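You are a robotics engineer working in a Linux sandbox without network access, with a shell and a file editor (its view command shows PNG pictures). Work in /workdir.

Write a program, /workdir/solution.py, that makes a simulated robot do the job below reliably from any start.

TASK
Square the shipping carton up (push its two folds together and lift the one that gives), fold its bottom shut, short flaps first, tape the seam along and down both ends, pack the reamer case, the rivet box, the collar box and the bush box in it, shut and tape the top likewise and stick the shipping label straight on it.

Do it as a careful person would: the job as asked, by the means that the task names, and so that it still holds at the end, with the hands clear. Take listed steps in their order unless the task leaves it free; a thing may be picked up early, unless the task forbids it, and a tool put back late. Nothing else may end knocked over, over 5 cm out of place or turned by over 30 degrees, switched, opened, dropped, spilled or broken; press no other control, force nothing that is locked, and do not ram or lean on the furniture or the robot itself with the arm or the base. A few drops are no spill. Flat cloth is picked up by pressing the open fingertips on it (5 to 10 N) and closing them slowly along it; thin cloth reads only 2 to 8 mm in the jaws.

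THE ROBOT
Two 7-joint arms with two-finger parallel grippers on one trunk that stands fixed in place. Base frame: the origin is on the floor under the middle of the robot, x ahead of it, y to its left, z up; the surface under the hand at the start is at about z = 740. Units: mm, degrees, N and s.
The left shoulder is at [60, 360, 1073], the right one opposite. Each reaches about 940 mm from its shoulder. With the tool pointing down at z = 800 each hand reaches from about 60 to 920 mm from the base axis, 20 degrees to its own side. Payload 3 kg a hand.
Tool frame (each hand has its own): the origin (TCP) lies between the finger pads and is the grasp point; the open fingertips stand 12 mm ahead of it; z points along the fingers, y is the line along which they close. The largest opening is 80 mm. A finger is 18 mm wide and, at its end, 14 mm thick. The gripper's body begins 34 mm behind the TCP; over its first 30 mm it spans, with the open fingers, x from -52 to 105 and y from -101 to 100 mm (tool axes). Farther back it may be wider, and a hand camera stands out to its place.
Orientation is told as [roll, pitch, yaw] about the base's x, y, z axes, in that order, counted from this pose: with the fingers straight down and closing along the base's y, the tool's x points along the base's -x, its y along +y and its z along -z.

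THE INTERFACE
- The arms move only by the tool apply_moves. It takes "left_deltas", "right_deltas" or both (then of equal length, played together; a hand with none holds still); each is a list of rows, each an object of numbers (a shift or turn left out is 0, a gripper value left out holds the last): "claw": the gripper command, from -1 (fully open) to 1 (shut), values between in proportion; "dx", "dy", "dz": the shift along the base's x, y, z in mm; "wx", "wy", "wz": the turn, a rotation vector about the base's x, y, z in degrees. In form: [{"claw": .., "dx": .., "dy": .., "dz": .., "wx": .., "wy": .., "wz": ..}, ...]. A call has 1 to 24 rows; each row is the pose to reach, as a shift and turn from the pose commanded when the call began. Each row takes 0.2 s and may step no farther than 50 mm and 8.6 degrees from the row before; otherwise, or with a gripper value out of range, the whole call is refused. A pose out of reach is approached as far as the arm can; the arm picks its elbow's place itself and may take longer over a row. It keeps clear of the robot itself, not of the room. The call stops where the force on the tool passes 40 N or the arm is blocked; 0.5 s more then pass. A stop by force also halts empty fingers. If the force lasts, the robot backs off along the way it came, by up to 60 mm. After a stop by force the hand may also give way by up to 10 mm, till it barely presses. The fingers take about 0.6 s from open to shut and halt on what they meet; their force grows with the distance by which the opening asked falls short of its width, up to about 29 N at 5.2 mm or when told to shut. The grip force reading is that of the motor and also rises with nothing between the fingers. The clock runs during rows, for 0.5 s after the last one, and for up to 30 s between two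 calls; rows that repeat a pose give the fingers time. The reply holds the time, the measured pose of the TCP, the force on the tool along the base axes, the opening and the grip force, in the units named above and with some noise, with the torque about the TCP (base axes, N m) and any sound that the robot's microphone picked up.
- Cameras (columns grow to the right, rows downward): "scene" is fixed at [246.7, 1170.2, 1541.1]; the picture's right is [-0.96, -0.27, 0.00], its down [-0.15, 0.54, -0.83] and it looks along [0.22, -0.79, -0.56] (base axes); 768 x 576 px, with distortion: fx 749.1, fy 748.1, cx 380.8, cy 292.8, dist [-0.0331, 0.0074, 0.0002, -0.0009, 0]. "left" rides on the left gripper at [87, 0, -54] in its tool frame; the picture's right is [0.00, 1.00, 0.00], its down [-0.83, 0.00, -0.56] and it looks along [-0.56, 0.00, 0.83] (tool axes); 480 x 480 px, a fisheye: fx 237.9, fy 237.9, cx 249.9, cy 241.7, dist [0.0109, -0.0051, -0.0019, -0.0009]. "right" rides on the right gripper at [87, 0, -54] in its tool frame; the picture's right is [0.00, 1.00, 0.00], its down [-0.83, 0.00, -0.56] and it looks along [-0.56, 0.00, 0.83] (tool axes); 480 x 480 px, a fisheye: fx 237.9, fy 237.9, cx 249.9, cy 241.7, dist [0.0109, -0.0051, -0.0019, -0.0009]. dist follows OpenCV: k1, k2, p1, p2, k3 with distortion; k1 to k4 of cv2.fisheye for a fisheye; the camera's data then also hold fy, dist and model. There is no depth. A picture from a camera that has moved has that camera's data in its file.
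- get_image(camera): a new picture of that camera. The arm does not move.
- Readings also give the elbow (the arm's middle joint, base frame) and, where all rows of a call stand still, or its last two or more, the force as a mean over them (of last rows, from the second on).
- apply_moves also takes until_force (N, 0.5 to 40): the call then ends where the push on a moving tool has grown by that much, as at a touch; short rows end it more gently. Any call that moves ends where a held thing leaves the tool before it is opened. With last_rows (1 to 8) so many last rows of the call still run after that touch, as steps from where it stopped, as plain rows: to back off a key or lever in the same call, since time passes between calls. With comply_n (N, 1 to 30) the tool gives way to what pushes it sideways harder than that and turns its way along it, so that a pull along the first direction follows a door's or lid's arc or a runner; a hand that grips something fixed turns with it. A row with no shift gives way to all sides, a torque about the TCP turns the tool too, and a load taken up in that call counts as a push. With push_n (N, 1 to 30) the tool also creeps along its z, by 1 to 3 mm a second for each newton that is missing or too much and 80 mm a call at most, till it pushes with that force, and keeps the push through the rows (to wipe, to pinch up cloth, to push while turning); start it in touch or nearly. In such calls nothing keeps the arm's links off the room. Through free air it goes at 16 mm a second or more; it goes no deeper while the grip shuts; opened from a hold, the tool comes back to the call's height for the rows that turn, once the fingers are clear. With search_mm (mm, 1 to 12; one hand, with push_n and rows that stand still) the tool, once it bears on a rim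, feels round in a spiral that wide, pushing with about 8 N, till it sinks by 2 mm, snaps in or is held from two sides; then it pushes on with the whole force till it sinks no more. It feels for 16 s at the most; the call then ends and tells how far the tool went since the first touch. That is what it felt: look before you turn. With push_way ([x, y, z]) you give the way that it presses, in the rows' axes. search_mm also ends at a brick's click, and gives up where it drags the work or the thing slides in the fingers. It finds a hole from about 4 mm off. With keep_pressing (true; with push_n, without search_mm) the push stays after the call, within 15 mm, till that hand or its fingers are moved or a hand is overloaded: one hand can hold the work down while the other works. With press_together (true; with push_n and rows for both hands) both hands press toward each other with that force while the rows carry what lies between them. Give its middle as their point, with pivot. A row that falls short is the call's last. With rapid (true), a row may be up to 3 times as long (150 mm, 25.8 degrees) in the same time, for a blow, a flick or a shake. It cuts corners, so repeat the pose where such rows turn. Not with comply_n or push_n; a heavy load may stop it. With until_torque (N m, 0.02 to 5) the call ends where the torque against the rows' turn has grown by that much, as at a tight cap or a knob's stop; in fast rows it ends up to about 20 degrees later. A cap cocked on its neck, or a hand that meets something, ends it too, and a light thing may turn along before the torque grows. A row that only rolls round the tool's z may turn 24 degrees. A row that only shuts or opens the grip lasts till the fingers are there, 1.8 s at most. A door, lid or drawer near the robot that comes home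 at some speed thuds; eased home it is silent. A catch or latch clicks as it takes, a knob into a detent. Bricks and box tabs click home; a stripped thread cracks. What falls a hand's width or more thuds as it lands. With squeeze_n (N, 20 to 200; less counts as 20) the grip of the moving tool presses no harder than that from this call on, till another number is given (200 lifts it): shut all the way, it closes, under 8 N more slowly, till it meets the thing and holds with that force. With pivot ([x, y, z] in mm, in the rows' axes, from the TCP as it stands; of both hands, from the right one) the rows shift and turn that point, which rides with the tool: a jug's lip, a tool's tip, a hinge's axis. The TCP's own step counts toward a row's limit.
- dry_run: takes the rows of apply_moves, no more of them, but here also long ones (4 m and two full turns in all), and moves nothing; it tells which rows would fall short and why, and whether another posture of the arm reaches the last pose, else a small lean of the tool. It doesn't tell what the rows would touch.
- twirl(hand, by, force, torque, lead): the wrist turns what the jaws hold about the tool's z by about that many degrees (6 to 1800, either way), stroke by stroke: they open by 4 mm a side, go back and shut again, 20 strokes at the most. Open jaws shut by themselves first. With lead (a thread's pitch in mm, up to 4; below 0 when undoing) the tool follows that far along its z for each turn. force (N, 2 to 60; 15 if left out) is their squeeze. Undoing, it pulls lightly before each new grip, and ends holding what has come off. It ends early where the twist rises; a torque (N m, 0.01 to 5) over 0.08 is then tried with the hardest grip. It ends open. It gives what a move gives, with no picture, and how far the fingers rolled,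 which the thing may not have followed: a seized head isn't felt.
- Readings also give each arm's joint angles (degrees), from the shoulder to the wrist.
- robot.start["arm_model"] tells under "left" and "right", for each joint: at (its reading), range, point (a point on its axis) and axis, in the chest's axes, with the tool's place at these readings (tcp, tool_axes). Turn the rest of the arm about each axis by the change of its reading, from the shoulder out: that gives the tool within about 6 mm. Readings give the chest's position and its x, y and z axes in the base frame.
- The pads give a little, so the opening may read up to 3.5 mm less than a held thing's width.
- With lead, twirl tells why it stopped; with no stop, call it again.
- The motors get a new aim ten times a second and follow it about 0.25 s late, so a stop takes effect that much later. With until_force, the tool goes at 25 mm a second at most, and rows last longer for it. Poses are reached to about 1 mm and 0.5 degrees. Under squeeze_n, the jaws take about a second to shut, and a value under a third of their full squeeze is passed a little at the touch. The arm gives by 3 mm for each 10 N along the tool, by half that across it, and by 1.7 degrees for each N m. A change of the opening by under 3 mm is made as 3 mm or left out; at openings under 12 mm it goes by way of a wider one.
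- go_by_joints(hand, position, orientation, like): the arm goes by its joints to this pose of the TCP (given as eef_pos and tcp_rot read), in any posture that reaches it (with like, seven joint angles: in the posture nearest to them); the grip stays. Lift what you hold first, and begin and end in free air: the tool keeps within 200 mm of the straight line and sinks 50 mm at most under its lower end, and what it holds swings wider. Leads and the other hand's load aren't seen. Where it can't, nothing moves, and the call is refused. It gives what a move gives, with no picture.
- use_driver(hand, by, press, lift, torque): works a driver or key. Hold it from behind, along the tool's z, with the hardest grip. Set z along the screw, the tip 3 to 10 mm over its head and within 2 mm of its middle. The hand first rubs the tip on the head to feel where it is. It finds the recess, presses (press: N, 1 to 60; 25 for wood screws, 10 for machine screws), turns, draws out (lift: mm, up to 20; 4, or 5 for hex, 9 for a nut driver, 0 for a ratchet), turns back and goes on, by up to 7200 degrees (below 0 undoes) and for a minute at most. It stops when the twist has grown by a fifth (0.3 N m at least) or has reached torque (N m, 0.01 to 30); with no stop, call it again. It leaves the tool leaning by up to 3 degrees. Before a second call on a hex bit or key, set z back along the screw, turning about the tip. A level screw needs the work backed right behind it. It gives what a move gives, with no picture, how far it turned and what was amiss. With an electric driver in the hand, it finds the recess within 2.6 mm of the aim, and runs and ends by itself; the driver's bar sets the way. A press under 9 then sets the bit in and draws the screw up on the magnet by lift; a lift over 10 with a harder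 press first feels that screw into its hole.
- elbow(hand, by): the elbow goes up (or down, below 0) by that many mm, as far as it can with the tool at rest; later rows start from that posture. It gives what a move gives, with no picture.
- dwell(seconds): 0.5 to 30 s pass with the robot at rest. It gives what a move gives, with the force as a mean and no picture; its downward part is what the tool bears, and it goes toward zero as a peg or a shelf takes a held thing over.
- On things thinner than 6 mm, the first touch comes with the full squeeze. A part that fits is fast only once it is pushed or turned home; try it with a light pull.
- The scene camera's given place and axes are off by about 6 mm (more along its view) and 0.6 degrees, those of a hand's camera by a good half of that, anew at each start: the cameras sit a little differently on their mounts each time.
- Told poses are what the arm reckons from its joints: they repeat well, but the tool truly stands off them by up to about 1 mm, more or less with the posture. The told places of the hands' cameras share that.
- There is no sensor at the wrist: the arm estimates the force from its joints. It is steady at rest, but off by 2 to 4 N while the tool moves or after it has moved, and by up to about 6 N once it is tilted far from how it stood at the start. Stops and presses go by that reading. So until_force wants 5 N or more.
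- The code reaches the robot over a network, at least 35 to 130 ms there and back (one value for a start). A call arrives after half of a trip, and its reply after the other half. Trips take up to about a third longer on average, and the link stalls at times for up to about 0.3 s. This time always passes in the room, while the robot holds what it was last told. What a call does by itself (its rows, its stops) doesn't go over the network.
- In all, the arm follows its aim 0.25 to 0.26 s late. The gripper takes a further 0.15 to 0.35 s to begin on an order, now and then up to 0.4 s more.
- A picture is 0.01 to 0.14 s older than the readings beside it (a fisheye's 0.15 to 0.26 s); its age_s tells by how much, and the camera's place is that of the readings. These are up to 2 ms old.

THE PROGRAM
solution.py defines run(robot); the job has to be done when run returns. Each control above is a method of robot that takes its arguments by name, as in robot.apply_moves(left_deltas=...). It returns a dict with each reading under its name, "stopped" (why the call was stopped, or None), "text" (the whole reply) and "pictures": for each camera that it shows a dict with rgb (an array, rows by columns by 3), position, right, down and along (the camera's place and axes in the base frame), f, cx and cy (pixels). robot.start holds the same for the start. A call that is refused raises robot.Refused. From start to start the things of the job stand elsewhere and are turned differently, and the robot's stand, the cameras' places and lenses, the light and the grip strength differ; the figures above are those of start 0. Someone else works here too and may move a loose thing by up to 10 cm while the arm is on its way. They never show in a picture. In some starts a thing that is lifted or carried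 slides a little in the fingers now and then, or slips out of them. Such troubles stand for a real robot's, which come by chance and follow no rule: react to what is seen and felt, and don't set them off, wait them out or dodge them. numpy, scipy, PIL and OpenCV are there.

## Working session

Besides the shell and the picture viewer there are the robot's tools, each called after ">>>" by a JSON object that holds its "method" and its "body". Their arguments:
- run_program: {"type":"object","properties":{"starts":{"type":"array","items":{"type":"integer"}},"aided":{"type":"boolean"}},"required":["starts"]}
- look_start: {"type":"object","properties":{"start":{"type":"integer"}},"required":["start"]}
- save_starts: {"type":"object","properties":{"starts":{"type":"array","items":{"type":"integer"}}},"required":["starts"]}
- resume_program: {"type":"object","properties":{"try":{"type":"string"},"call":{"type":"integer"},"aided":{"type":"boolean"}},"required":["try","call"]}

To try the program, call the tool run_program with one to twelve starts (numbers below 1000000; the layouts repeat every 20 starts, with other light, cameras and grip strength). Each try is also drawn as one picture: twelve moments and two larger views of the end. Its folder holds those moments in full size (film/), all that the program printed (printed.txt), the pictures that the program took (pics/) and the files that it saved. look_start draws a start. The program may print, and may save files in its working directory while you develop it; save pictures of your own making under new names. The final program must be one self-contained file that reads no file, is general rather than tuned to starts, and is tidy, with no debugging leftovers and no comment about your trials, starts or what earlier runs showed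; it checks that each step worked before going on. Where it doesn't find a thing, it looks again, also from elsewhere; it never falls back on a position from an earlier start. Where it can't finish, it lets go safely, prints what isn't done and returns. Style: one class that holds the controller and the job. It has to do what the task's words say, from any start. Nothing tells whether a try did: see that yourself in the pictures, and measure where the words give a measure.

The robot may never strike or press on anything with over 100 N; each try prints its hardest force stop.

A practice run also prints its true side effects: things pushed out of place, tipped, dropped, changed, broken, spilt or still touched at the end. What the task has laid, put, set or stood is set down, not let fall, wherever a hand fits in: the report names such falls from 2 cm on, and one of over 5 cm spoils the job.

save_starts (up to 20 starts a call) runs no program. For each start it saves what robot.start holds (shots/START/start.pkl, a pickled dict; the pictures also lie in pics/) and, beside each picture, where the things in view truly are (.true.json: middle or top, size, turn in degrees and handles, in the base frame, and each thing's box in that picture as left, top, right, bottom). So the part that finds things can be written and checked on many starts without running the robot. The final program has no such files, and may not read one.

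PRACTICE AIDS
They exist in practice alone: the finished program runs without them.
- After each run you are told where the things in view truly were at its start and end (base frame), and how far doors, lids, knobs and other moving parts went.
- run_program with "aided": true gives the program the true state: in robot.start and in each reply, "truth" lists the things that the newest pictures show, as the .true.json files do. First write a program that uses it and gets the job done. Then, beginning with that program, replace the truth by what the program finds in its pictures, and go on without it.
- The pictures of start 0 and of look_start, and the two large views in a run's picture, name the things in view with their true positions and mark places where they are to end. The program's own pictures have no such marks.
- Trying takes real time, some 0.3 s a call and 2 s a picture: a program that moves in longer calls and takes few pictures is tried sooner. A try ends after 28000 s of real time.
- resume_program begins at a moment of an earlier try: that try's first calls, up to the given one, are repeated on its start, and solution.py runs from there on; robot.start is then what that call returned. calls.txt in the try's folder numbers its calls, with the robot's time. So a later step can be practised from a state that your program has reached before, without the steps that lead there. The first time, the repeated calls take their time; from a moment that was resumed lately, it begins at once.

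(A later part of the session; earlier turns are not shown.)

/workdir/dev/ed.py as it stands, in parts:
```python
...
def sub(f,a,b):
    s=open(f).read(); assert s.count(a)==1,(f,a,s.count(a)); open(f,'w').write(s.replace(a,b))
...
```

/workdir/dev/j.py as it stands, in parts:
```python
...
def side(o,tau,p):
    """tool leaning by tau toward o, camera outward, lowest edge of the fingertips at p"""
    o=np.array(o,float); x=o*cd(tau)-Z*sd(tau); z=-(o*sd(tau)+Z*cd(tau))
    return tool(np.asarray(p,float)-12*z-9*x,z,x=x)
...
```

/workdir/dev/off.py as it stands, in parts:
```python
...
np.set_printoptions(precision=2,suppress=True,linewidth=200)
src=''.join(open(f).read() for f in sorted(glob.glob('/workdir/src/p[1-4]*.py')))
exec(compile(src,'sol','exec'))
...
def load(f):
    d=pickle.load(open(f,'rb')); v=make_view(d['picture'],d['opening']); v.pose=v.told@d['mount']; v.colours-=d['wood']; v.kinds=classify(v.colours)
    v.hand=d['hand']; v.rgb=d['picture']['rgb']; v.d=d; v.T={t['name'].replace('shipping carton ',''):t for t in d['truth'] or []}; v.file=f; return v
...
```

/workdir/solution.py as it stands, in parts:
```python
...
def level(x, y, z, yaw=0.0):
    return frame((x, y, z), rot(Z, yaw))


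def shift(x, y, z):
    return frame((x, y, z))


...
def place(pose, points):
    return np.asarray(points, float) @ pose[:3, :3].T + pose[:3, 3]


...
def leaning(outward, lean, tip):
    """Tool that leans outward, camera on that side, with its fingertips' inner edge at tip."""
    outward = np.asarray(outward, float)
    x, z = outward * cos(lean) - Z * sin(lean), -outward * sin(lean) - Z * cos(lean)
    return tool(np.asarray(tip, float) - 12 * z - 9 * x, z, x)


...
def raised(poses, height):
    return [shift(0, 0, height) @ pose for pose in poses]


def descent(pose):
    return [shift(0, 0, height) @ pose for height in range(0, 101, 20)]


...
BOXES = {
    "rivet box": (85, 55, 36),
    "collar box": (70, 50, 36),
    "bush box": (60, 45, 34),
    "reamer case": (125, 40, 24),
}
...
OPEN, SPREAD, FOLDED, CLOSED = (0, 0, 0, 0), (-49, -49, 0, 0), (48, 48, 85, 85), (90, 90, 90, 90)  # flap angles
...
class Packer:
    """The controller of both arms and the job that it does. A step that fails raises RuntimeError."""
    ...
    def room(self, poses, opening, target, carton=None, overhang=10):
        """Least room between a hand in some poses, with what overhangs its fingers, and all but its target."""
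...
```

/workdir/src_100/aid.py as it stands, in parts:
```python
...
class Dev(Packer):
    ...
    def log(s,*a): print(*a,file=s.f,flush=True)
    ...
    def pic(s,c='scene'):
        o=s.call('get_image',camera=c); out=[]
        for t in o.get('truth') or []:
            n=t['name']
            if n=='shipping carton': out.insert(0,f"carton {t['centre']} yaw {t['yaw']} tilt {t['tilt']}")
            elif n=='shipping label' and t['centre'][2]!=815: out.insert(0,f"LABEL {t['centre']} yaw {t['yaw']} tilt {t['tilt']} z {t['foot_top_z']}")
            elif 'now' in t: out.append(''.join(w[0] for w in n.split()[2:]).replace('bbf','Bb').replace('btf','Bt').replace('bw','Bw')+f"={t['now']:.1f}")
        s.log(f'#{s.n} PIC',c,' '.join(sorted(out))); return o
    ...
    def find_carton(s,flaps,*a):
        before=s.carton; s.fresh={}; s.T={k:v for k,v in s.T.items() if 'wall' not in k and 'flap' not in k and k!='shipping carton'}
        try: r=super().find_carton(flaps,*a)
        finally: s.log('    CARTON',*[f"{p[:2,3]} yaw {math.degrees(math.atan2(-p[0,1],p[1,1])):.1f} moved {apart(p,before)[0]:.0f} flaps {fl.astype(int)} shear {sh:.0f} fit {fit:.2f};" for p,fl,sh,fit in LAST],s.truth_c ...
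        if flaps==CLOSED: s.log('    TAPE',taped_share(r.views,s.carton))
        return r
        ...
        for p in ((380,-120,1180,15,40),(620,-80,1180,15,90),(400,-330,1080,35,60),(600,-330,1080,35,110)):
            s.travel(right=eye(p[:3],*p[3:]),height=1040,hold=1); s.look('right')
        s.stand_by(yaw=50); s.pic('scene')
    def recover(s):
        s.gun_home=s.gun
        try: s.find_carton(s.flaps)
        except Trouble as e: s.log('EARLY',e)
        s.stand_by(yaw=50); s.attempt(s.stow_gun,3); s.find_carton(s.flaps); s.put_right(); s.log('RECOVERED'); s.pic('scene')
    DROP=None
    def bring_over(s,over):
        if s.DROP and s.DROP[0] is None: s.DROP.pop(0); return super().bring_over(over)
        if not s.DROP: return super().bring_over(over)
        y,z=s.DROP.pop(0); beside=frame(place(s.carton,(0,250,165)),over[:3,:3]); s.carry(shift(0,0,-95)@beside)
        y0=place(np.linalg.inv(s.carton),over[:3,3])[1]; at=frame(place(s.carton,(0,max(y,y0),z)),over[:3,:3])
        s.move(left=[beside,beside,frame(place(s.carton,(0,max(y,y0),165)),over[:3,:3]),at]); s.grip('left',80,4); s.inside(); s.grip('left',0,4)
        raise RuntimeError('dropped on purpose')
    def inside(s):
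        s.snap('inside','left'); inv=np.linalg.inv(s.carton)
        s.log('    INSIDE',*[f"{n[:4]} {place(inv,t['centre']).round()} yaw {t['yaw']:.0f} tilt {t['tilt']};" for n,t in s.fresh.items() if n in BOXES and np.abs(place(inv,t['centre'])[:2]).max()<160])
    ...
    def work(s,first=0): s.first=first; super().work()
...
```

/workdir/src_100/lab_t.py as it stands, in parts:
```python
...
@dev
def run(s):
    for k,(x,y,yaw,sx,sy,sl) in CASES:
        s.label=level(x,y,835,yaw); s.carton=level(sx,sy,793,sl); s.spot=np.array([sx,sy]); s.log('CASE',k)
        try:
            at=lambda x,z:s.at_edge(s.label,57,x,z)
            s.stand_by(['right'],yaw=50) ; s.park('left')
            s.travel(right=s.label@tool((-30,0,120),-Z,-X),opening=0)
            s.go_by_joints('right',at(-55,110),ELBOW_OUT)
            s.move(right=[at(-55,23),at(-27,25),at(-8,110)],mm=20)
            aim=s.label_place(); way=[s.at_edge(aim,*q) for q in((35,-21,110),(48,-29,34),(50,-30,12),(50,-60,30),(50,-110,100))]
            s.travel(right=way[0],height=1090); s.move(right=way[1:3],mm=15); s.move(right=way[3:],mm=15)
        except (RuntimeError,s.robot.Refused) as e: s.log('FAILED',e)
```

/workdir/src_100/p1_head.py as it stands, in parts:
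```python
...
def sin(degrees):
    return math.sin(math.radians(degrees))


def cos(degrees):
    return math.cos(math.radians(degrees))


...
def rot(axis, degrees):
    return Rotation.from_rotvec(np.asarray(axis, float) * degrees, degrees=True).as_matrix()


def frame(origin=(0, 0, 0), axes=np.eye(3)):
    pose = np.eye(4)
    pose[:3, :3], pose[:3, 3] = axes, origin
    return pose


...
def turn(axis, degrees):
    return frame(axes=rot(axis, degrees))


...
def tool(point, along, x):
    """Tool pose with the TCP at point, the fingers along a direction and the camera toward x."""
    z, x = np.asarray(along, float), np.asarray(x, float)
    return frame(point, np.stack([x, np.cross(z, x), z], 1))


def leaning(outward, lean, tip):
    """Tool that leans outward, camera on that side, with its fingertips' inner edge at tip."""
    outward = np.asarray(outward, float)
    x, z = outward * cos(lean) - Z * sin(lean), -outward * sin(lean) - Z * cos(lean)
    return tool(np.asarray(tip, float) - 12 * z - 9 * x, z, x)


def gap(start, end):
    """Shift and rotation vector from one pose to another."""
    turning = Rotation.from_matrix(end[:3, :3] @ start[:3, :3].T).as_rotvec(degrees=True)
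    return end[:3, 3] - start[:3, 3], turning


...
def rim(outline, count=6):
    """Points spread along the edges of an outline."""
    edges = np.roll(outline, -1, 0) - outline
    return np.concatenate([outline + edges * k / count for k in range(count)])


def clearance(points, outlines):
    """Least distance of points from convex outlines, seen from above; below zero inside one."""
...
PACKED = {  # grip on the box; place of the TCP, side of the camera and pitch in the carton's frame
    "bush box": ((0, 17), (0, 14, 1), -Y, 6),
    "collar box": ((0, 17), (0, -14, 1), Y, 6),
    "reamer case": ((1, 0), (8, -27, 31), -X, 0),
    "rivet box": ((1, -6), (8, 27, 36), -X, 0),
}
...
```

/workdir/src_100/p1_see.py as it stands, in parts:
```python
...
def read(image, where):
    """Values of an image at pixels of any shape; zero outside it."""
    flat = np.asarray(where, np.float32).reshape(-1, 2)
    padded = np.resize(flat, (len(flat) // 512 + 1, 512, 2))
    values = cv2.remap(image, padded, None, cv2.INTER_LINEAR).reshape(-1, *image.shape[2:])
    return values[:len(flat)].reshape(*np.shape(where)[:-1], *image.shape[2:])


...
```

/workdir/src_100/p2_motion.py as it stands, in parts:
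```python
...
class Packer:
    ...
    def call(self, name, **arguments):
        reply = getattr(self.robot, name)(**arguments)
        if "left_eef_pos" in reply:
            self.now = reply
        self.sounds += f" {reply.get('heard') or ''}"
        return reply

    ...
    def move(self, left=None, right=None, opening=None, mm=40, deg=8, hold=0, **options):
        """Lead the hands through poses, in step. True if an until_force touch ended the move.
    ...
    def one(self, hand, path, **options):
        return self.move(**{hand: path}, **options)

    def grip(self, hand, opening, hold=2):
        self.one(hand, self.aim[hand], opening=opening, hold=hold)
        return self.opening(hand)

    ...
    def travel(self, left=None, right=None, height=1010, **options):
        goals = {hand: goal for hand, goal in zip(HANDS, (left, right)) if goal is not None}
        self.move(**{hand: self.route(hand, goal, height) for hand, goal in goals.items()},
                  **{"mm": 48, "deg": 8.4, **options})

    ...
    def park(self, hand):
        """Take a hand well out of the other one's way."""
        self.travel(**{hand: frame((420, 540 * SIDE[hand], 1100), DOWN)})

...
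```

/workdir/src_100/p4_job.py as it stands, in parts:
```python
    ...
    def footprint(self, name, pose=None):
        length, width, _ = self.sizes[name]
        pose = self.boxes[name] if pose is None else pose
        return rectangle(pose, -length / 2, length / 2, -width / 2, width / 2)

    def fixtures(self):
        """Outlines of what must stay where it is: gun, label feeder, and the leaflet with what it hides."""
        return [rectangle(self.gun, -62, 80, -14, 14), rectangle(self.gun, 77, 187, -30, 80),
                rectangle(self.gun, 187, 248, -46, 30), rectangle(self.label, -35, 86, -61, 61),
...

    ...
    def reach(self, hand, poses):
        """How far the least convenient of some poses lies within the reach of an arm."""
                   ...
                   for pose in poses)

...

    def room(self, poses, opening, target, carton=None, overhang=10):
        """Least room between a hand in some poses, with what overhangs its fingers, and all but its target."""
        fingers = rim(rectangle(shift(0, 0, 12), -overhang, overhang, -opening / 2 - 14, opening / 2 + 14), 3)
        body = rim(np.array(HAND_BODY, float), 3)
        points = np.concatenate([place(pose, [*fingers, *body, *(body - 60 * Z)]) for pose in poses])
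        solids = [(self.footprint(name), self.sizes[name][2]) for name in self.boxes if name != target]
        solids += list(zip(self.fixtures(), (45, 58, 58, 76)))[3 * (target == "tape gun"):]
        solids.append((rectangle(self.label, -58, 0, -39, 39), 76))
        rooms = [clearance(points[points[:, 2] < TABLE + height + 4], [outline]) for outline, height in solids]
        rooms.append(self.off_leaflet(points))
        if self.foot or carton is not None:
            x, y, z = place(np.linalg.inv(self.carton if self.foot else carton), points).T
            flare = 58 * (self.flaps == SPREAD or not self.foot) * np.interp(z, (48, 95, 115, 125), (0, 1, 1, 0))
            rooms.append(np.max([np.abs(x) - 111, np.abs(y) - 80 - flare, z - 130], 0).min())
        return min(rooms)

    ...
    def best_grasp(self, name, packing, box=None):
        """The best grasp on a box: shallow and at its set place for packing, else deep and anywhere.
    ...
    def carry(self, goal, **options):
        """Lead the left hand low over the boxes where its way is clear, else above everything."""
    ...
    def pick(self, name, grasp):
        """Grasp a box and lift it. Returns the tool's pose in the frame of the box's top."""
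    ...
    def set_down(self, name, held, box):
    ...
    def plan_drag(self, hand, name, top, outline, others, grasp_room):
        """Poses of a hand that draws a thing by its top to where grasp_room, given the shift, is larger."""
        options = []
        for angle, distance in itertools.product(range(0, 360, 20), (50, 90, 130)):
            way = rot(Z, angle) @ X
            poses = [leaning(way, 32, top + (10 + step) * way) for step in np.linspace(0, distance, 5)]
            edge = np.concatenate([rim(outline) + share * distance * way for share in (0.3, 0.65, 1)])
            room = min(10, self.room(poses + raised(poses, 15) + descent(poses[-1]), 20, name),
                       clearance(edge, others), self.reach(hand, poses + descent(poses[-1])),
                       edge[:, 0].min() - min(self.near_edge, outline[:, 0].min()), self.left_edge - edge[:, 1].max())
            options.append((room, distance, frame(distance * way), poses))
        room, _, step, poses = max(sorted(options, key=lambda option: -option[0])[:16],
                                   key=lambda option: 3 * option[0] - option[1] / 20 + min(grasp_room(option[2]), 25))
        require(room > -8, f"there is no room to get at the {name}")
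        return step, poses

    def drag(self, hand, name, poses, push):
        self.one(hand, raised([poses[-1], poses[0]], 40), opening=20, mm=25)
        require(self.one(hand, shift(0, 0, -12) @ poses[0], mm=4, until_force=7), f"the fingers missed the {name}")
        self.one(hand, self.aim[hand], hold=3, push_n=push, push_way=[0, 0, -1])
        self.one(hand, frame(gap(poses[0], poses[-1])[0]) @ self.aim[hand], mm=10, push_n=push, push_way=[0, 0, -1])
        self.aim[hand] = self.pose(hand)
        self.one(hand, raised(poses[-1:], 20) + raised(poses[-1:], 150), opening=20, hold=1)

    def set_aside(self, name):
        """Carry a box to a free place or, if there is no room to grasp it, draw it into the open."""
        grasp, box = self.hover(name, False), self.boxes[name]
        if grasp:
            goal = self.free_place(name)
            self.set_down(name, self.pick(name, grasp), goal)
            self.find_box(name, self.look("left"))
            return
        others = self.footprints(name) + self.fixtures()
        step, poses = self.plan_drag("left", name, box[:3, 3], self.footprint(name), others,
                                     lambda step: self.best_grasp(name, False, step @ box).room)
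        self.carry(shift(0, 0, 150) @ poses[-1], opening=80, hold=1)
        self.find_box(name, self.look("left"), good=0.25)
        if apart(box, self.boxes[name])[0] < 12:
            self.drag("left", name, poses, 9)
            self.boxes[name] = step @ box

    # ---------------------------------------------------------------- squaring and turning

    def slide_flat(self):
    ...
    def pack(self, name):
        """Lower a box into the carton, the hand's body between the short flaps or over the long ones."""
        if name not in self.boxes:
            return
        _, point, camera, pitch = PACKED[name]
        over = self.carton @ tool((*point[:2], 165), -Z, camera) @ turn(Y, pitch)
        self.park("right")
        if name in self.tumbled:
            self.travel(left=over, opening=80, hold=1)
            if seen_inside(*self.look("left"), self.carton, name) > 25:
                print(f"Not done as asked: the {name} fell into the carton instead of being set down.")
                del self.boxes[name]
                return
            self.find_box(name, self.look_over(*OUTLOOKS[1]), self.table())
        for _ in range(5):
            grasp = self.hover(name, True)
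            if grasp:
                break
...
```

View /tmp/a.png

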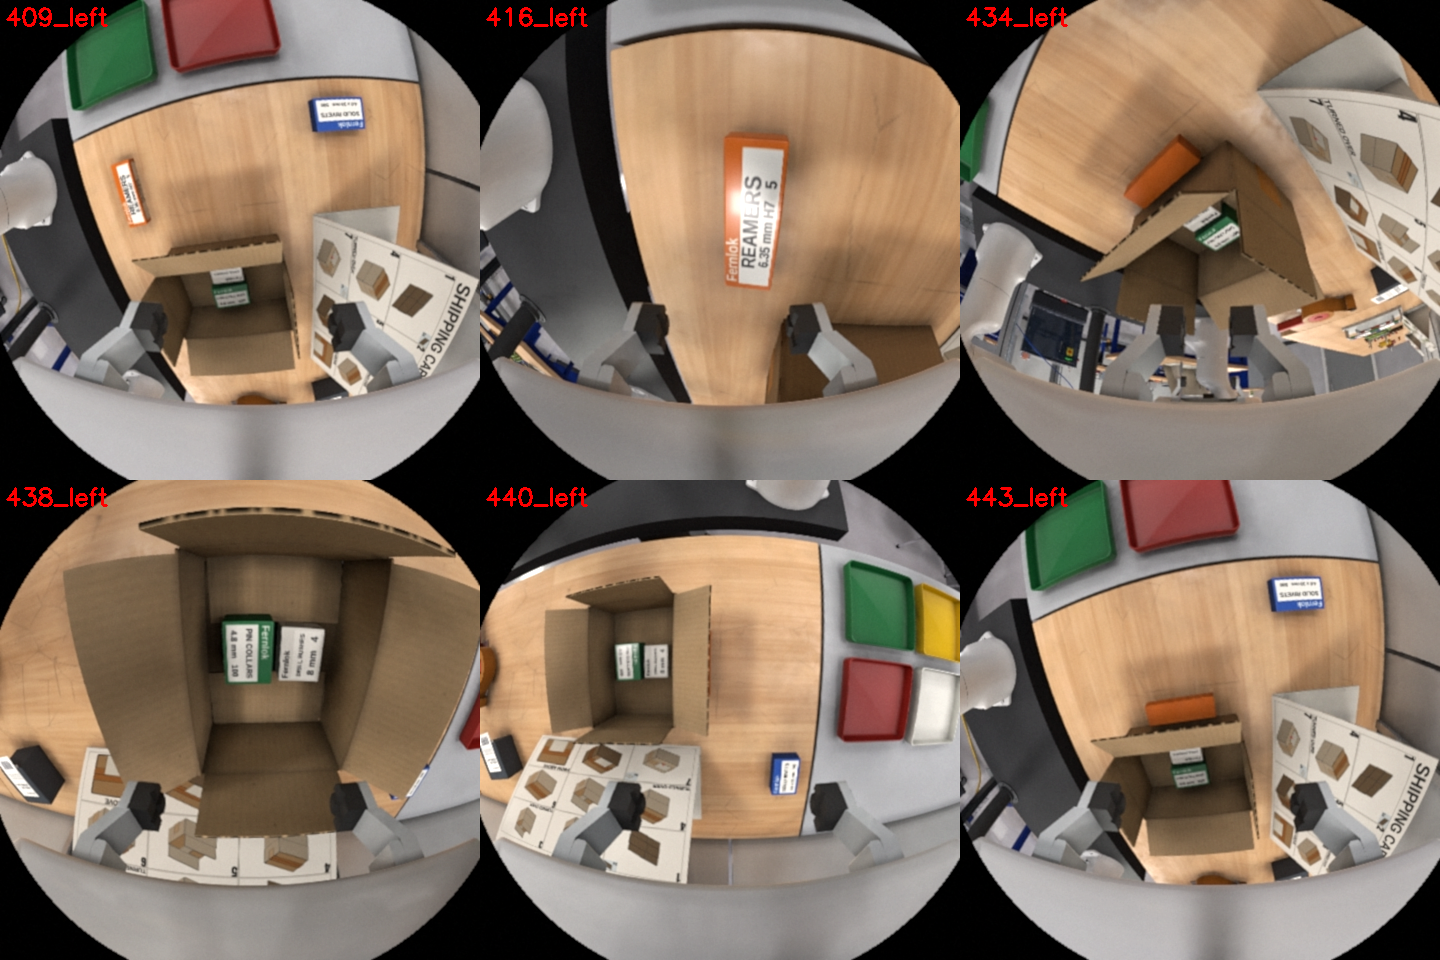

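```bash
cd /workdir; sed -n 1505,1516p solution.py; sed -n 1639,1657p solution.py; cat dev/ed.py; cat > dev/under.py <<'E'
from off import *
s=Packer.__new__(Packer); s.boxes={}; s.sizes=dict(BOXES); s.gun=level(392,-500,769,7); s.label=level(672,-452,815,10); s.leaflet=level(690,0,740,0)
s.near_edge,s.left_edge=250,440; s.foot=53; s.flaps=SPREAD; s.carton=level(473,69,793,-2); s.spot=np.array([473,69]); s.slant=0
for name,size in BOXES.items():
  for order in ((0,1,2),(0,2,1)):
    sz=[size[i] for i in order]; s.sizes[name]=sz; box=s.carton@shift(0,78+sz[1]/2+1,sz[2]-53); s.boxes={name:box}
    out=[]
    for lean in (32,35,38):
        poses=[leaning(Y,lean,box[:3,3]+(10+st)*Y) for st in np.linspace(0,90,5)]
        low=poses+raised(poses,20)
        s.flaps=OPEN; hard=s.room(low,20,name); s.flaps=SPREAD
        c=place(raised(poses,20)[0],(-52,0,-46))
        out.append(f"lean {lean}: hard {hard:.0f} full {s.room(low,20,name):.0f} corner z {c[2]-740:.0f} cam {place(poses[0],(105,0,-48))[2]-740:.0f} desc {s.room(descent(poses[-1]),20,name):.0f}")
    print(name,sz,' | '.join(out))
E
cd dev; python3 under.py
```

```text
        return max(options, key=lambda option: option[0])[1:]

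    def drag_gun(self):
        top = place(self.gun, GUN_ROLL) + np.interp(abs(self.gun[2, 2]), (0.6, 1), (55, 32)) * Z
        others = [self.fixtures()[3], rectangle(self.leaflet, 10, 200, -215, 215),
                  rectangle(self.carton, -80, 80, -50, 50)]
        step, poses = self.plan_drag("right", "tape gun", top, place(self.gun, GUN_OUTLINE), others,
                                     lambda step: self.best_gun_grip(step @ self.gun)[0])
        self.travel(right=shift(0, 0, 100) @ poses[-1], height=1040, opening=20)
        self.drag("right", "tape gun", poses, 20)
        self.gun = step @ self.gun

    def tape(self):
        if self.gun_out:
            if self.is_taped():
                return
            self.stand_by(yaw=50)
            self.stow_gun()
            self.find_carton(FOLDED)
        self.put_right()
        self.stand_by(yaw=50)
        require(self.hover_gun(), "the tape gun does not lie flat")
        if self.gun_home is None or apart(self.gun, self.gun_home)[0] > 35:
            self.gun_home = self.gun
        self.gun_out = True
        self.grasp_gun(self.gun_grasp(self.gun, GUN_GRIP, -1), self.return_gun)
        _, lying = self.gun_grip()
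        self.move(right=self.gun_way(self.gun, GUN_GRIP), mm=45, deg=8.4)
        self.return_gun(self.run_tape(lying))
        require(self.is_taped(), "the tape does not run along the seam and down both ends")

import os
os.chdir('/workdir/src')
def sub(f,a,b):
    s=open(f).read(); assert s.count(a)==1,(f,a,s.count(a)); open(f,'w').write(s.replace(a,b))
def cut(f,a,b,new):
    s=open(f).read(); i=s.index(a); j=s.index(b,i) if b else len(s); open(f,'w').write(s[:i]+new+s[j:])
H,S,M,V,P,A='p1_head.py','p1_see.py','p2_motion.py','p3_vision.py','p4_job.py','aid.py'
rivet box [85, 55, 36] lean 32: hard 15 full -30 corner z 138 cam 36 desc 47 | lean 35: hard 19 full -27 corner z 138 cam 30 desc 51 | lean 38: hard 21 full -24 corner z 139 cam 24 desc 53
rivet box [85, 36, 55] lean 32: hard 5 full -38 corner z 157 cam 55 desc 37 | lean 35: hard 10 full -35 corner z 157 cam 49 desc 42 | lean 38: hard 11 full -34 corner z 158 cam 43 desc 43
collar box [70, 50, 36] lean 32: hard 12 full -33 corner z 138 cam 36 desc 44 | lean 35: hard 17 full -29 corner z 138 cam 30 desc 49 | lean 38: hard 18 full -26 corner z 139 cam 24 desc 51
collar box [70, 36, 50] lean 32: hard 5 full -40 corner z 152 cam 50 desc 37 | lean 35: hard 10 full -37 corner z 152 cam 44 desc 42 | lean 38: hard 11 full -33 corner z 153 cam 38 desc 43
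bush box [60, 45, 34] lean 32: hard 10 full -33 corner z 136 cam 34 desc 42 | lean 35: hard 14 full -30 corner z 136 cam 28 desc 46 | lean 38: hard 16 full -26 corner z 137 cam 22 desc 50
bush box [60, 34, 45] lean 32: hard 4 full -36 corner z 147 cam 45 desc 36 | lean 35: hard 9 full -36 corner z 147 cam 39 desc 41 | lean 38: hard 10 full -35 corner z 148 cam 33 desc 42
reamer case [125, 40, 24] lean 32: hard 7 full -23 corner z 126 cam 24 desc 39 | lean 35: hard 12 full -20 corner z 126 cam 18 desc 44 | lean 38: hard 13 full -16 corner z 127 cam 12 desc 48
reamer case [125, 24, 40] lean 32: hard -1 full -41 corner z 142 cam 40 desc 31 | lean 35: hard 4 full -41 corner z 142 cam 34 desc 36 | lean 38: hard 5 full -40 corner z 143 cam 28 desc 37
```

```bash
cd /workdir/dev; cp -r ../src ../src_101; python3 - <<'E'
from ed import *
import glob
def anyf(a,b):
    fs=[f for f in glob.glob('p[1-4]*.py') if a in open(f).read()]; assert len(fs)==1,(a,fs); sub(fs[0],a,b)
anyf("with its fingertips' inner edge at tip","with its fingertips' lower edge at tip")
anyf('''    def room(self, poses, opening, target, carton=None, overhang=10):
        """Least room between a hand in some poses, with what overhangs its fingers, and all but its target."""
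''','''    def room(self, poses, opening, target, carton=None, overhang=10, flare=58):
        """Least room between a hand in some poses, with what overhangs its fingers, and all but its target.

        flare is how far the spread flaps of the carton are taken to stand out.
        """
''')
anyf("            flare = 58 * (self.flaps == SPREAD or not self.foot) * np.interp","            flare = flare * (self.flaps == SPREAD or not self.foot) * np.interp")
anyf('''        """Poses of a hand that draws a thing by its top to where grasp_room, given the shift, is larger."""
        options = []
        for angle, distance in itertools.product(range(0, 360, 20), (50, 90, 130)):
            way = rot(Z, angle) @ X
            poses = [leaning(way, 32, top + (10 + step) * way) for step in np.linspace(0, distance, 5)]
            edge = np.concatenate([rim(outline) + share * distance * way for share in (0.3, 0.65, 1)])
            room = min(10, self.room(poses + raised(poses, 15) + descent(poses[-1]), 20, name),
                       clearance(edge, others), self.reach(hand, poses + descent(poses[-1])),
''','''        """Poses of a hand that draws a thing by its top to where grasp_room, given the shift, is larger.

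        To get at what lies under a spread flap, the hand may lift that flap a little from the side.
        """
        options = []
        for angle, distance in itertools.product(range(0, 360, 15), (50, 90, 130)):
            way = rot(Z, angle) @ X
            poses = [leaning(way, 36, top + (10 + step) * way) for step in np.linspace(0, distance, 5)]
            edge = np.concatenate([rim(outline) + share * distance * way for share in (0.3, 0.65, 1)])
            free, firm = (self.room(poses + raised(poses, 20), 20, name, flare=flare) for flare in (58, 0))
            room = min(10, firm, max(free, free / 8), self.room(descent(poses[-1]), 20, name),
                       clearance(edge, others), self.reach(hand, poses + descent(poses[-1])),
''')
anyf("        self.one(hand, raised([poses[-1], poses[0]], 40), opening=20, mm=25)\n",
     "        self.one(hand, raised(poses[-1:], 20), opening=20, mm=25)\n        self.one(hand, raised(poses[:1], 20), mm=12)\n")
anyf('''            self.drag("left", name, poses, 9)
            self.boxes[name] = step @ box
''','''            self.drag("left", name, poses, 9)
            self.boxes[name] = step @ box
            if self.foot:
                self.find_carton(self.flaps)
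''')
anyf('''        _, point, camera, pitch = PACKED[name]
        over = self.carton @ tool((*point[:2], 165), -Z, camera) @ turn(Y, pitch)
        self.park("right")
        if name in self.tumbled:
            self.travel(left=over, opening=80, hold=1)
''','''        _, point, camera, pitch = PACKED[name]
        above = tool((*point[:2], 165), -Z, camera) @ turn(Y, pitch)
        self.park("right")
        if name in self.tumbled:
            self.travel(left=self.carton @ above, opening=80, hold=1)
''')
anyf('''        self.pick(name, grasp)
        pose = shift(0, 0, point[2] - 165''','''        self.pick(name, grasp)
        over = self.carton @ above
        pose = shift(0, 0, point[2] - 165''')
E
cat > under2.py <<'E'
from off import *
s=Packer.__new__(Packer); s.boxes={}; s.sizes=dict(BOXES); s.gun=level(392,-500,769,7); s.label=level(672,-452,815,10)
s.foot=53; s.flaps=SPREAD; s.slant=0
rng=np.random.default_rng(0); bad=0; n=0; t=time.time()
for cx,cy,lx,ne,le in ((473,69,690,250,440),(560,4,800,350,500),(520,45,720,250,540)):
 s.leaflet=level(lx,0,740,0); s.near_edge,s.left_edge=ne,le; s.carton=level(cx,cy,793,-2); s.spot=np.array([cx,cy])
 for name,size in BOXES.items():
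  for k in range(14):
    order=((0,1,2),(0,2,1),(0,1,2),(1,2,0))[k%4]
    if order[0]==1 and name=='reamer case': continue
    sz=[size[i] for i in order]; s.sizes[name]=sz; yaw=rng.choice([0,0,90,rng.uniform(-90,90)]); ext=abs(sin(yaw))*sz[0]/2+abs(cos(yaw))*sz[1]/2
    x=rng.uniform(-90,90); g=rng.choice([0,0,10,30]); box=s.carton@level(x,78+ext+g,sz[2]-53,yaw); s.boxes={name:box}; n+=1; log=[]
    for i in range(5):
        if s.best_grasp(name,True).room>=0: log.append('pack'); break
        if s.best_grasp(name,False).room>=0: log.append('aside'); break
        try: step,poses=s.plan_drag('left',name,s.boxes[name][:3,3],s.footprint(name),s.fixtures(),lambda st:s.best_grasp(name,False,st@s.boxes[name]).room)
        except RuntimeError: log.append('FAIL'); break
        s.boxes[name]=step@s.boxes[name]; log.append(step[:2,3].round().tolist())
    if log[-1] not in('pack','aside') or len(log)>2: bad+=1; print(cx,name,sz,'x %.0f gap %d yaw %.0f'%(x,g,yaw),log)
print(bad,n,(time.time()-t)/n)
E
python3 under2.py
```

```text
473 reamer case [125, 40, 24] x -68 gap 0 yaw 0 [[0.0, 130.0], [35.0, 35.0], 'pack']
473 reamer case [125, 40, 24] x -76 gap 0 yaw 0 [[0.0, 130.0], [35.0, 35.0], 'pack']
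560 reamer case [125, 40, 24] x -13 gap 0 yaw 0 [[0.0, 130.0], [35.0, 35.0], 'pack']
520 rivet box [85, 36, 55] x -47 gap 0 yaw 0 [[0.0, 130.0], [25.0, 43.0], 'pack']
4 159 2.56613061563024
```

```bash
cd /workdir/dev; python3 - <<'E'
from ed import *
sub(A,'''    DROP=None
    def bring_over(s,over):
''','''    DROP=None; UNDER=None
    def pick(s,*a): s.held=super().pick(*a); return s.held
    def under(s,over,kind,x,yaw):
        name=s.load['left'][0]; L,W,Hh=s.sizes[name]; out=s.carton[:3,1]
        if kind=='push':
            s.set_down(name,s.held,s.carton@level(x,262,Hh-53,yaw)); ext=abs(sin(yaw))*L+abs(cos(yaw))*W
            at=lambda y,z=10:leaning(out,25,place(s.carton,(x,y,z-53)))
            s.travel(left=at(262+ext/2+40,60),height=960,opening=20); s.move(left=at(262+ext/2+40)); s.move(left=at(79+ext+16),mm=10,hold=1); s.move(left=[at(260),at(260,150)])
            s.tumbled.add(name)
        else:
            beside=frame(place(s.carton,(x,250,165)),over[:3,:3]); s.carry(shift(0,0,-95)@beside); s.move(left=[beside,beside])
            rows=[dict(dx=-out[0]*36*k,dy=-out[1]*36*k,claw=1 if k<yaw else -1) for k in range(1,7)]
            s.call('apply_moves',left_deltas=rows); s.aim['left']=s.pose('left'); s.grip('left',0,4)
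        s.pic('scene'); s.pic('left'); t=s.T.get(name); s.log('    UNDER',kind,name,place(np.linalg.inv(s.carton),t['centre']).round(),t['yaw'],t['tilt'])
        raise RuntimeError('put under the flap on purpose')
    def drag(s,hand,name,poses,push):
        s.log('    DRAG',name,gap(poses[0],poses[-1])[0]); super().drag(hand,name,poses,push)
    def bring_over(s,over):
        if s.UNDER:
            spec=s.UNDER.pop(0)
            if spec: s.under(over,*spec)
''')
open('t_under.py','w').write('''@dev
def run(s):
    k=int(abs(s.robot.start['left_eef_pos'][0]+s.robot.start['right_eef_pos'][1])*10)%3
    P=lambda x,yaw=0:[('push',x,yaw),None]; F=lambda x,r:[('fling',x,r),None]
    s.UNDER=[P(0)+P(-45)+P(10)+P(0),F(0,1)+F(-30,1)+F(0,1)+F(30,1),P(40,90)+F(0,2)+P(-40)+P(-50,30)][k]; s.log('PATTERN',k)
    s.work(); s.pic('scene')
''')
E
cd ../src; ./mk t_under.py
```

```text
(no output)
```

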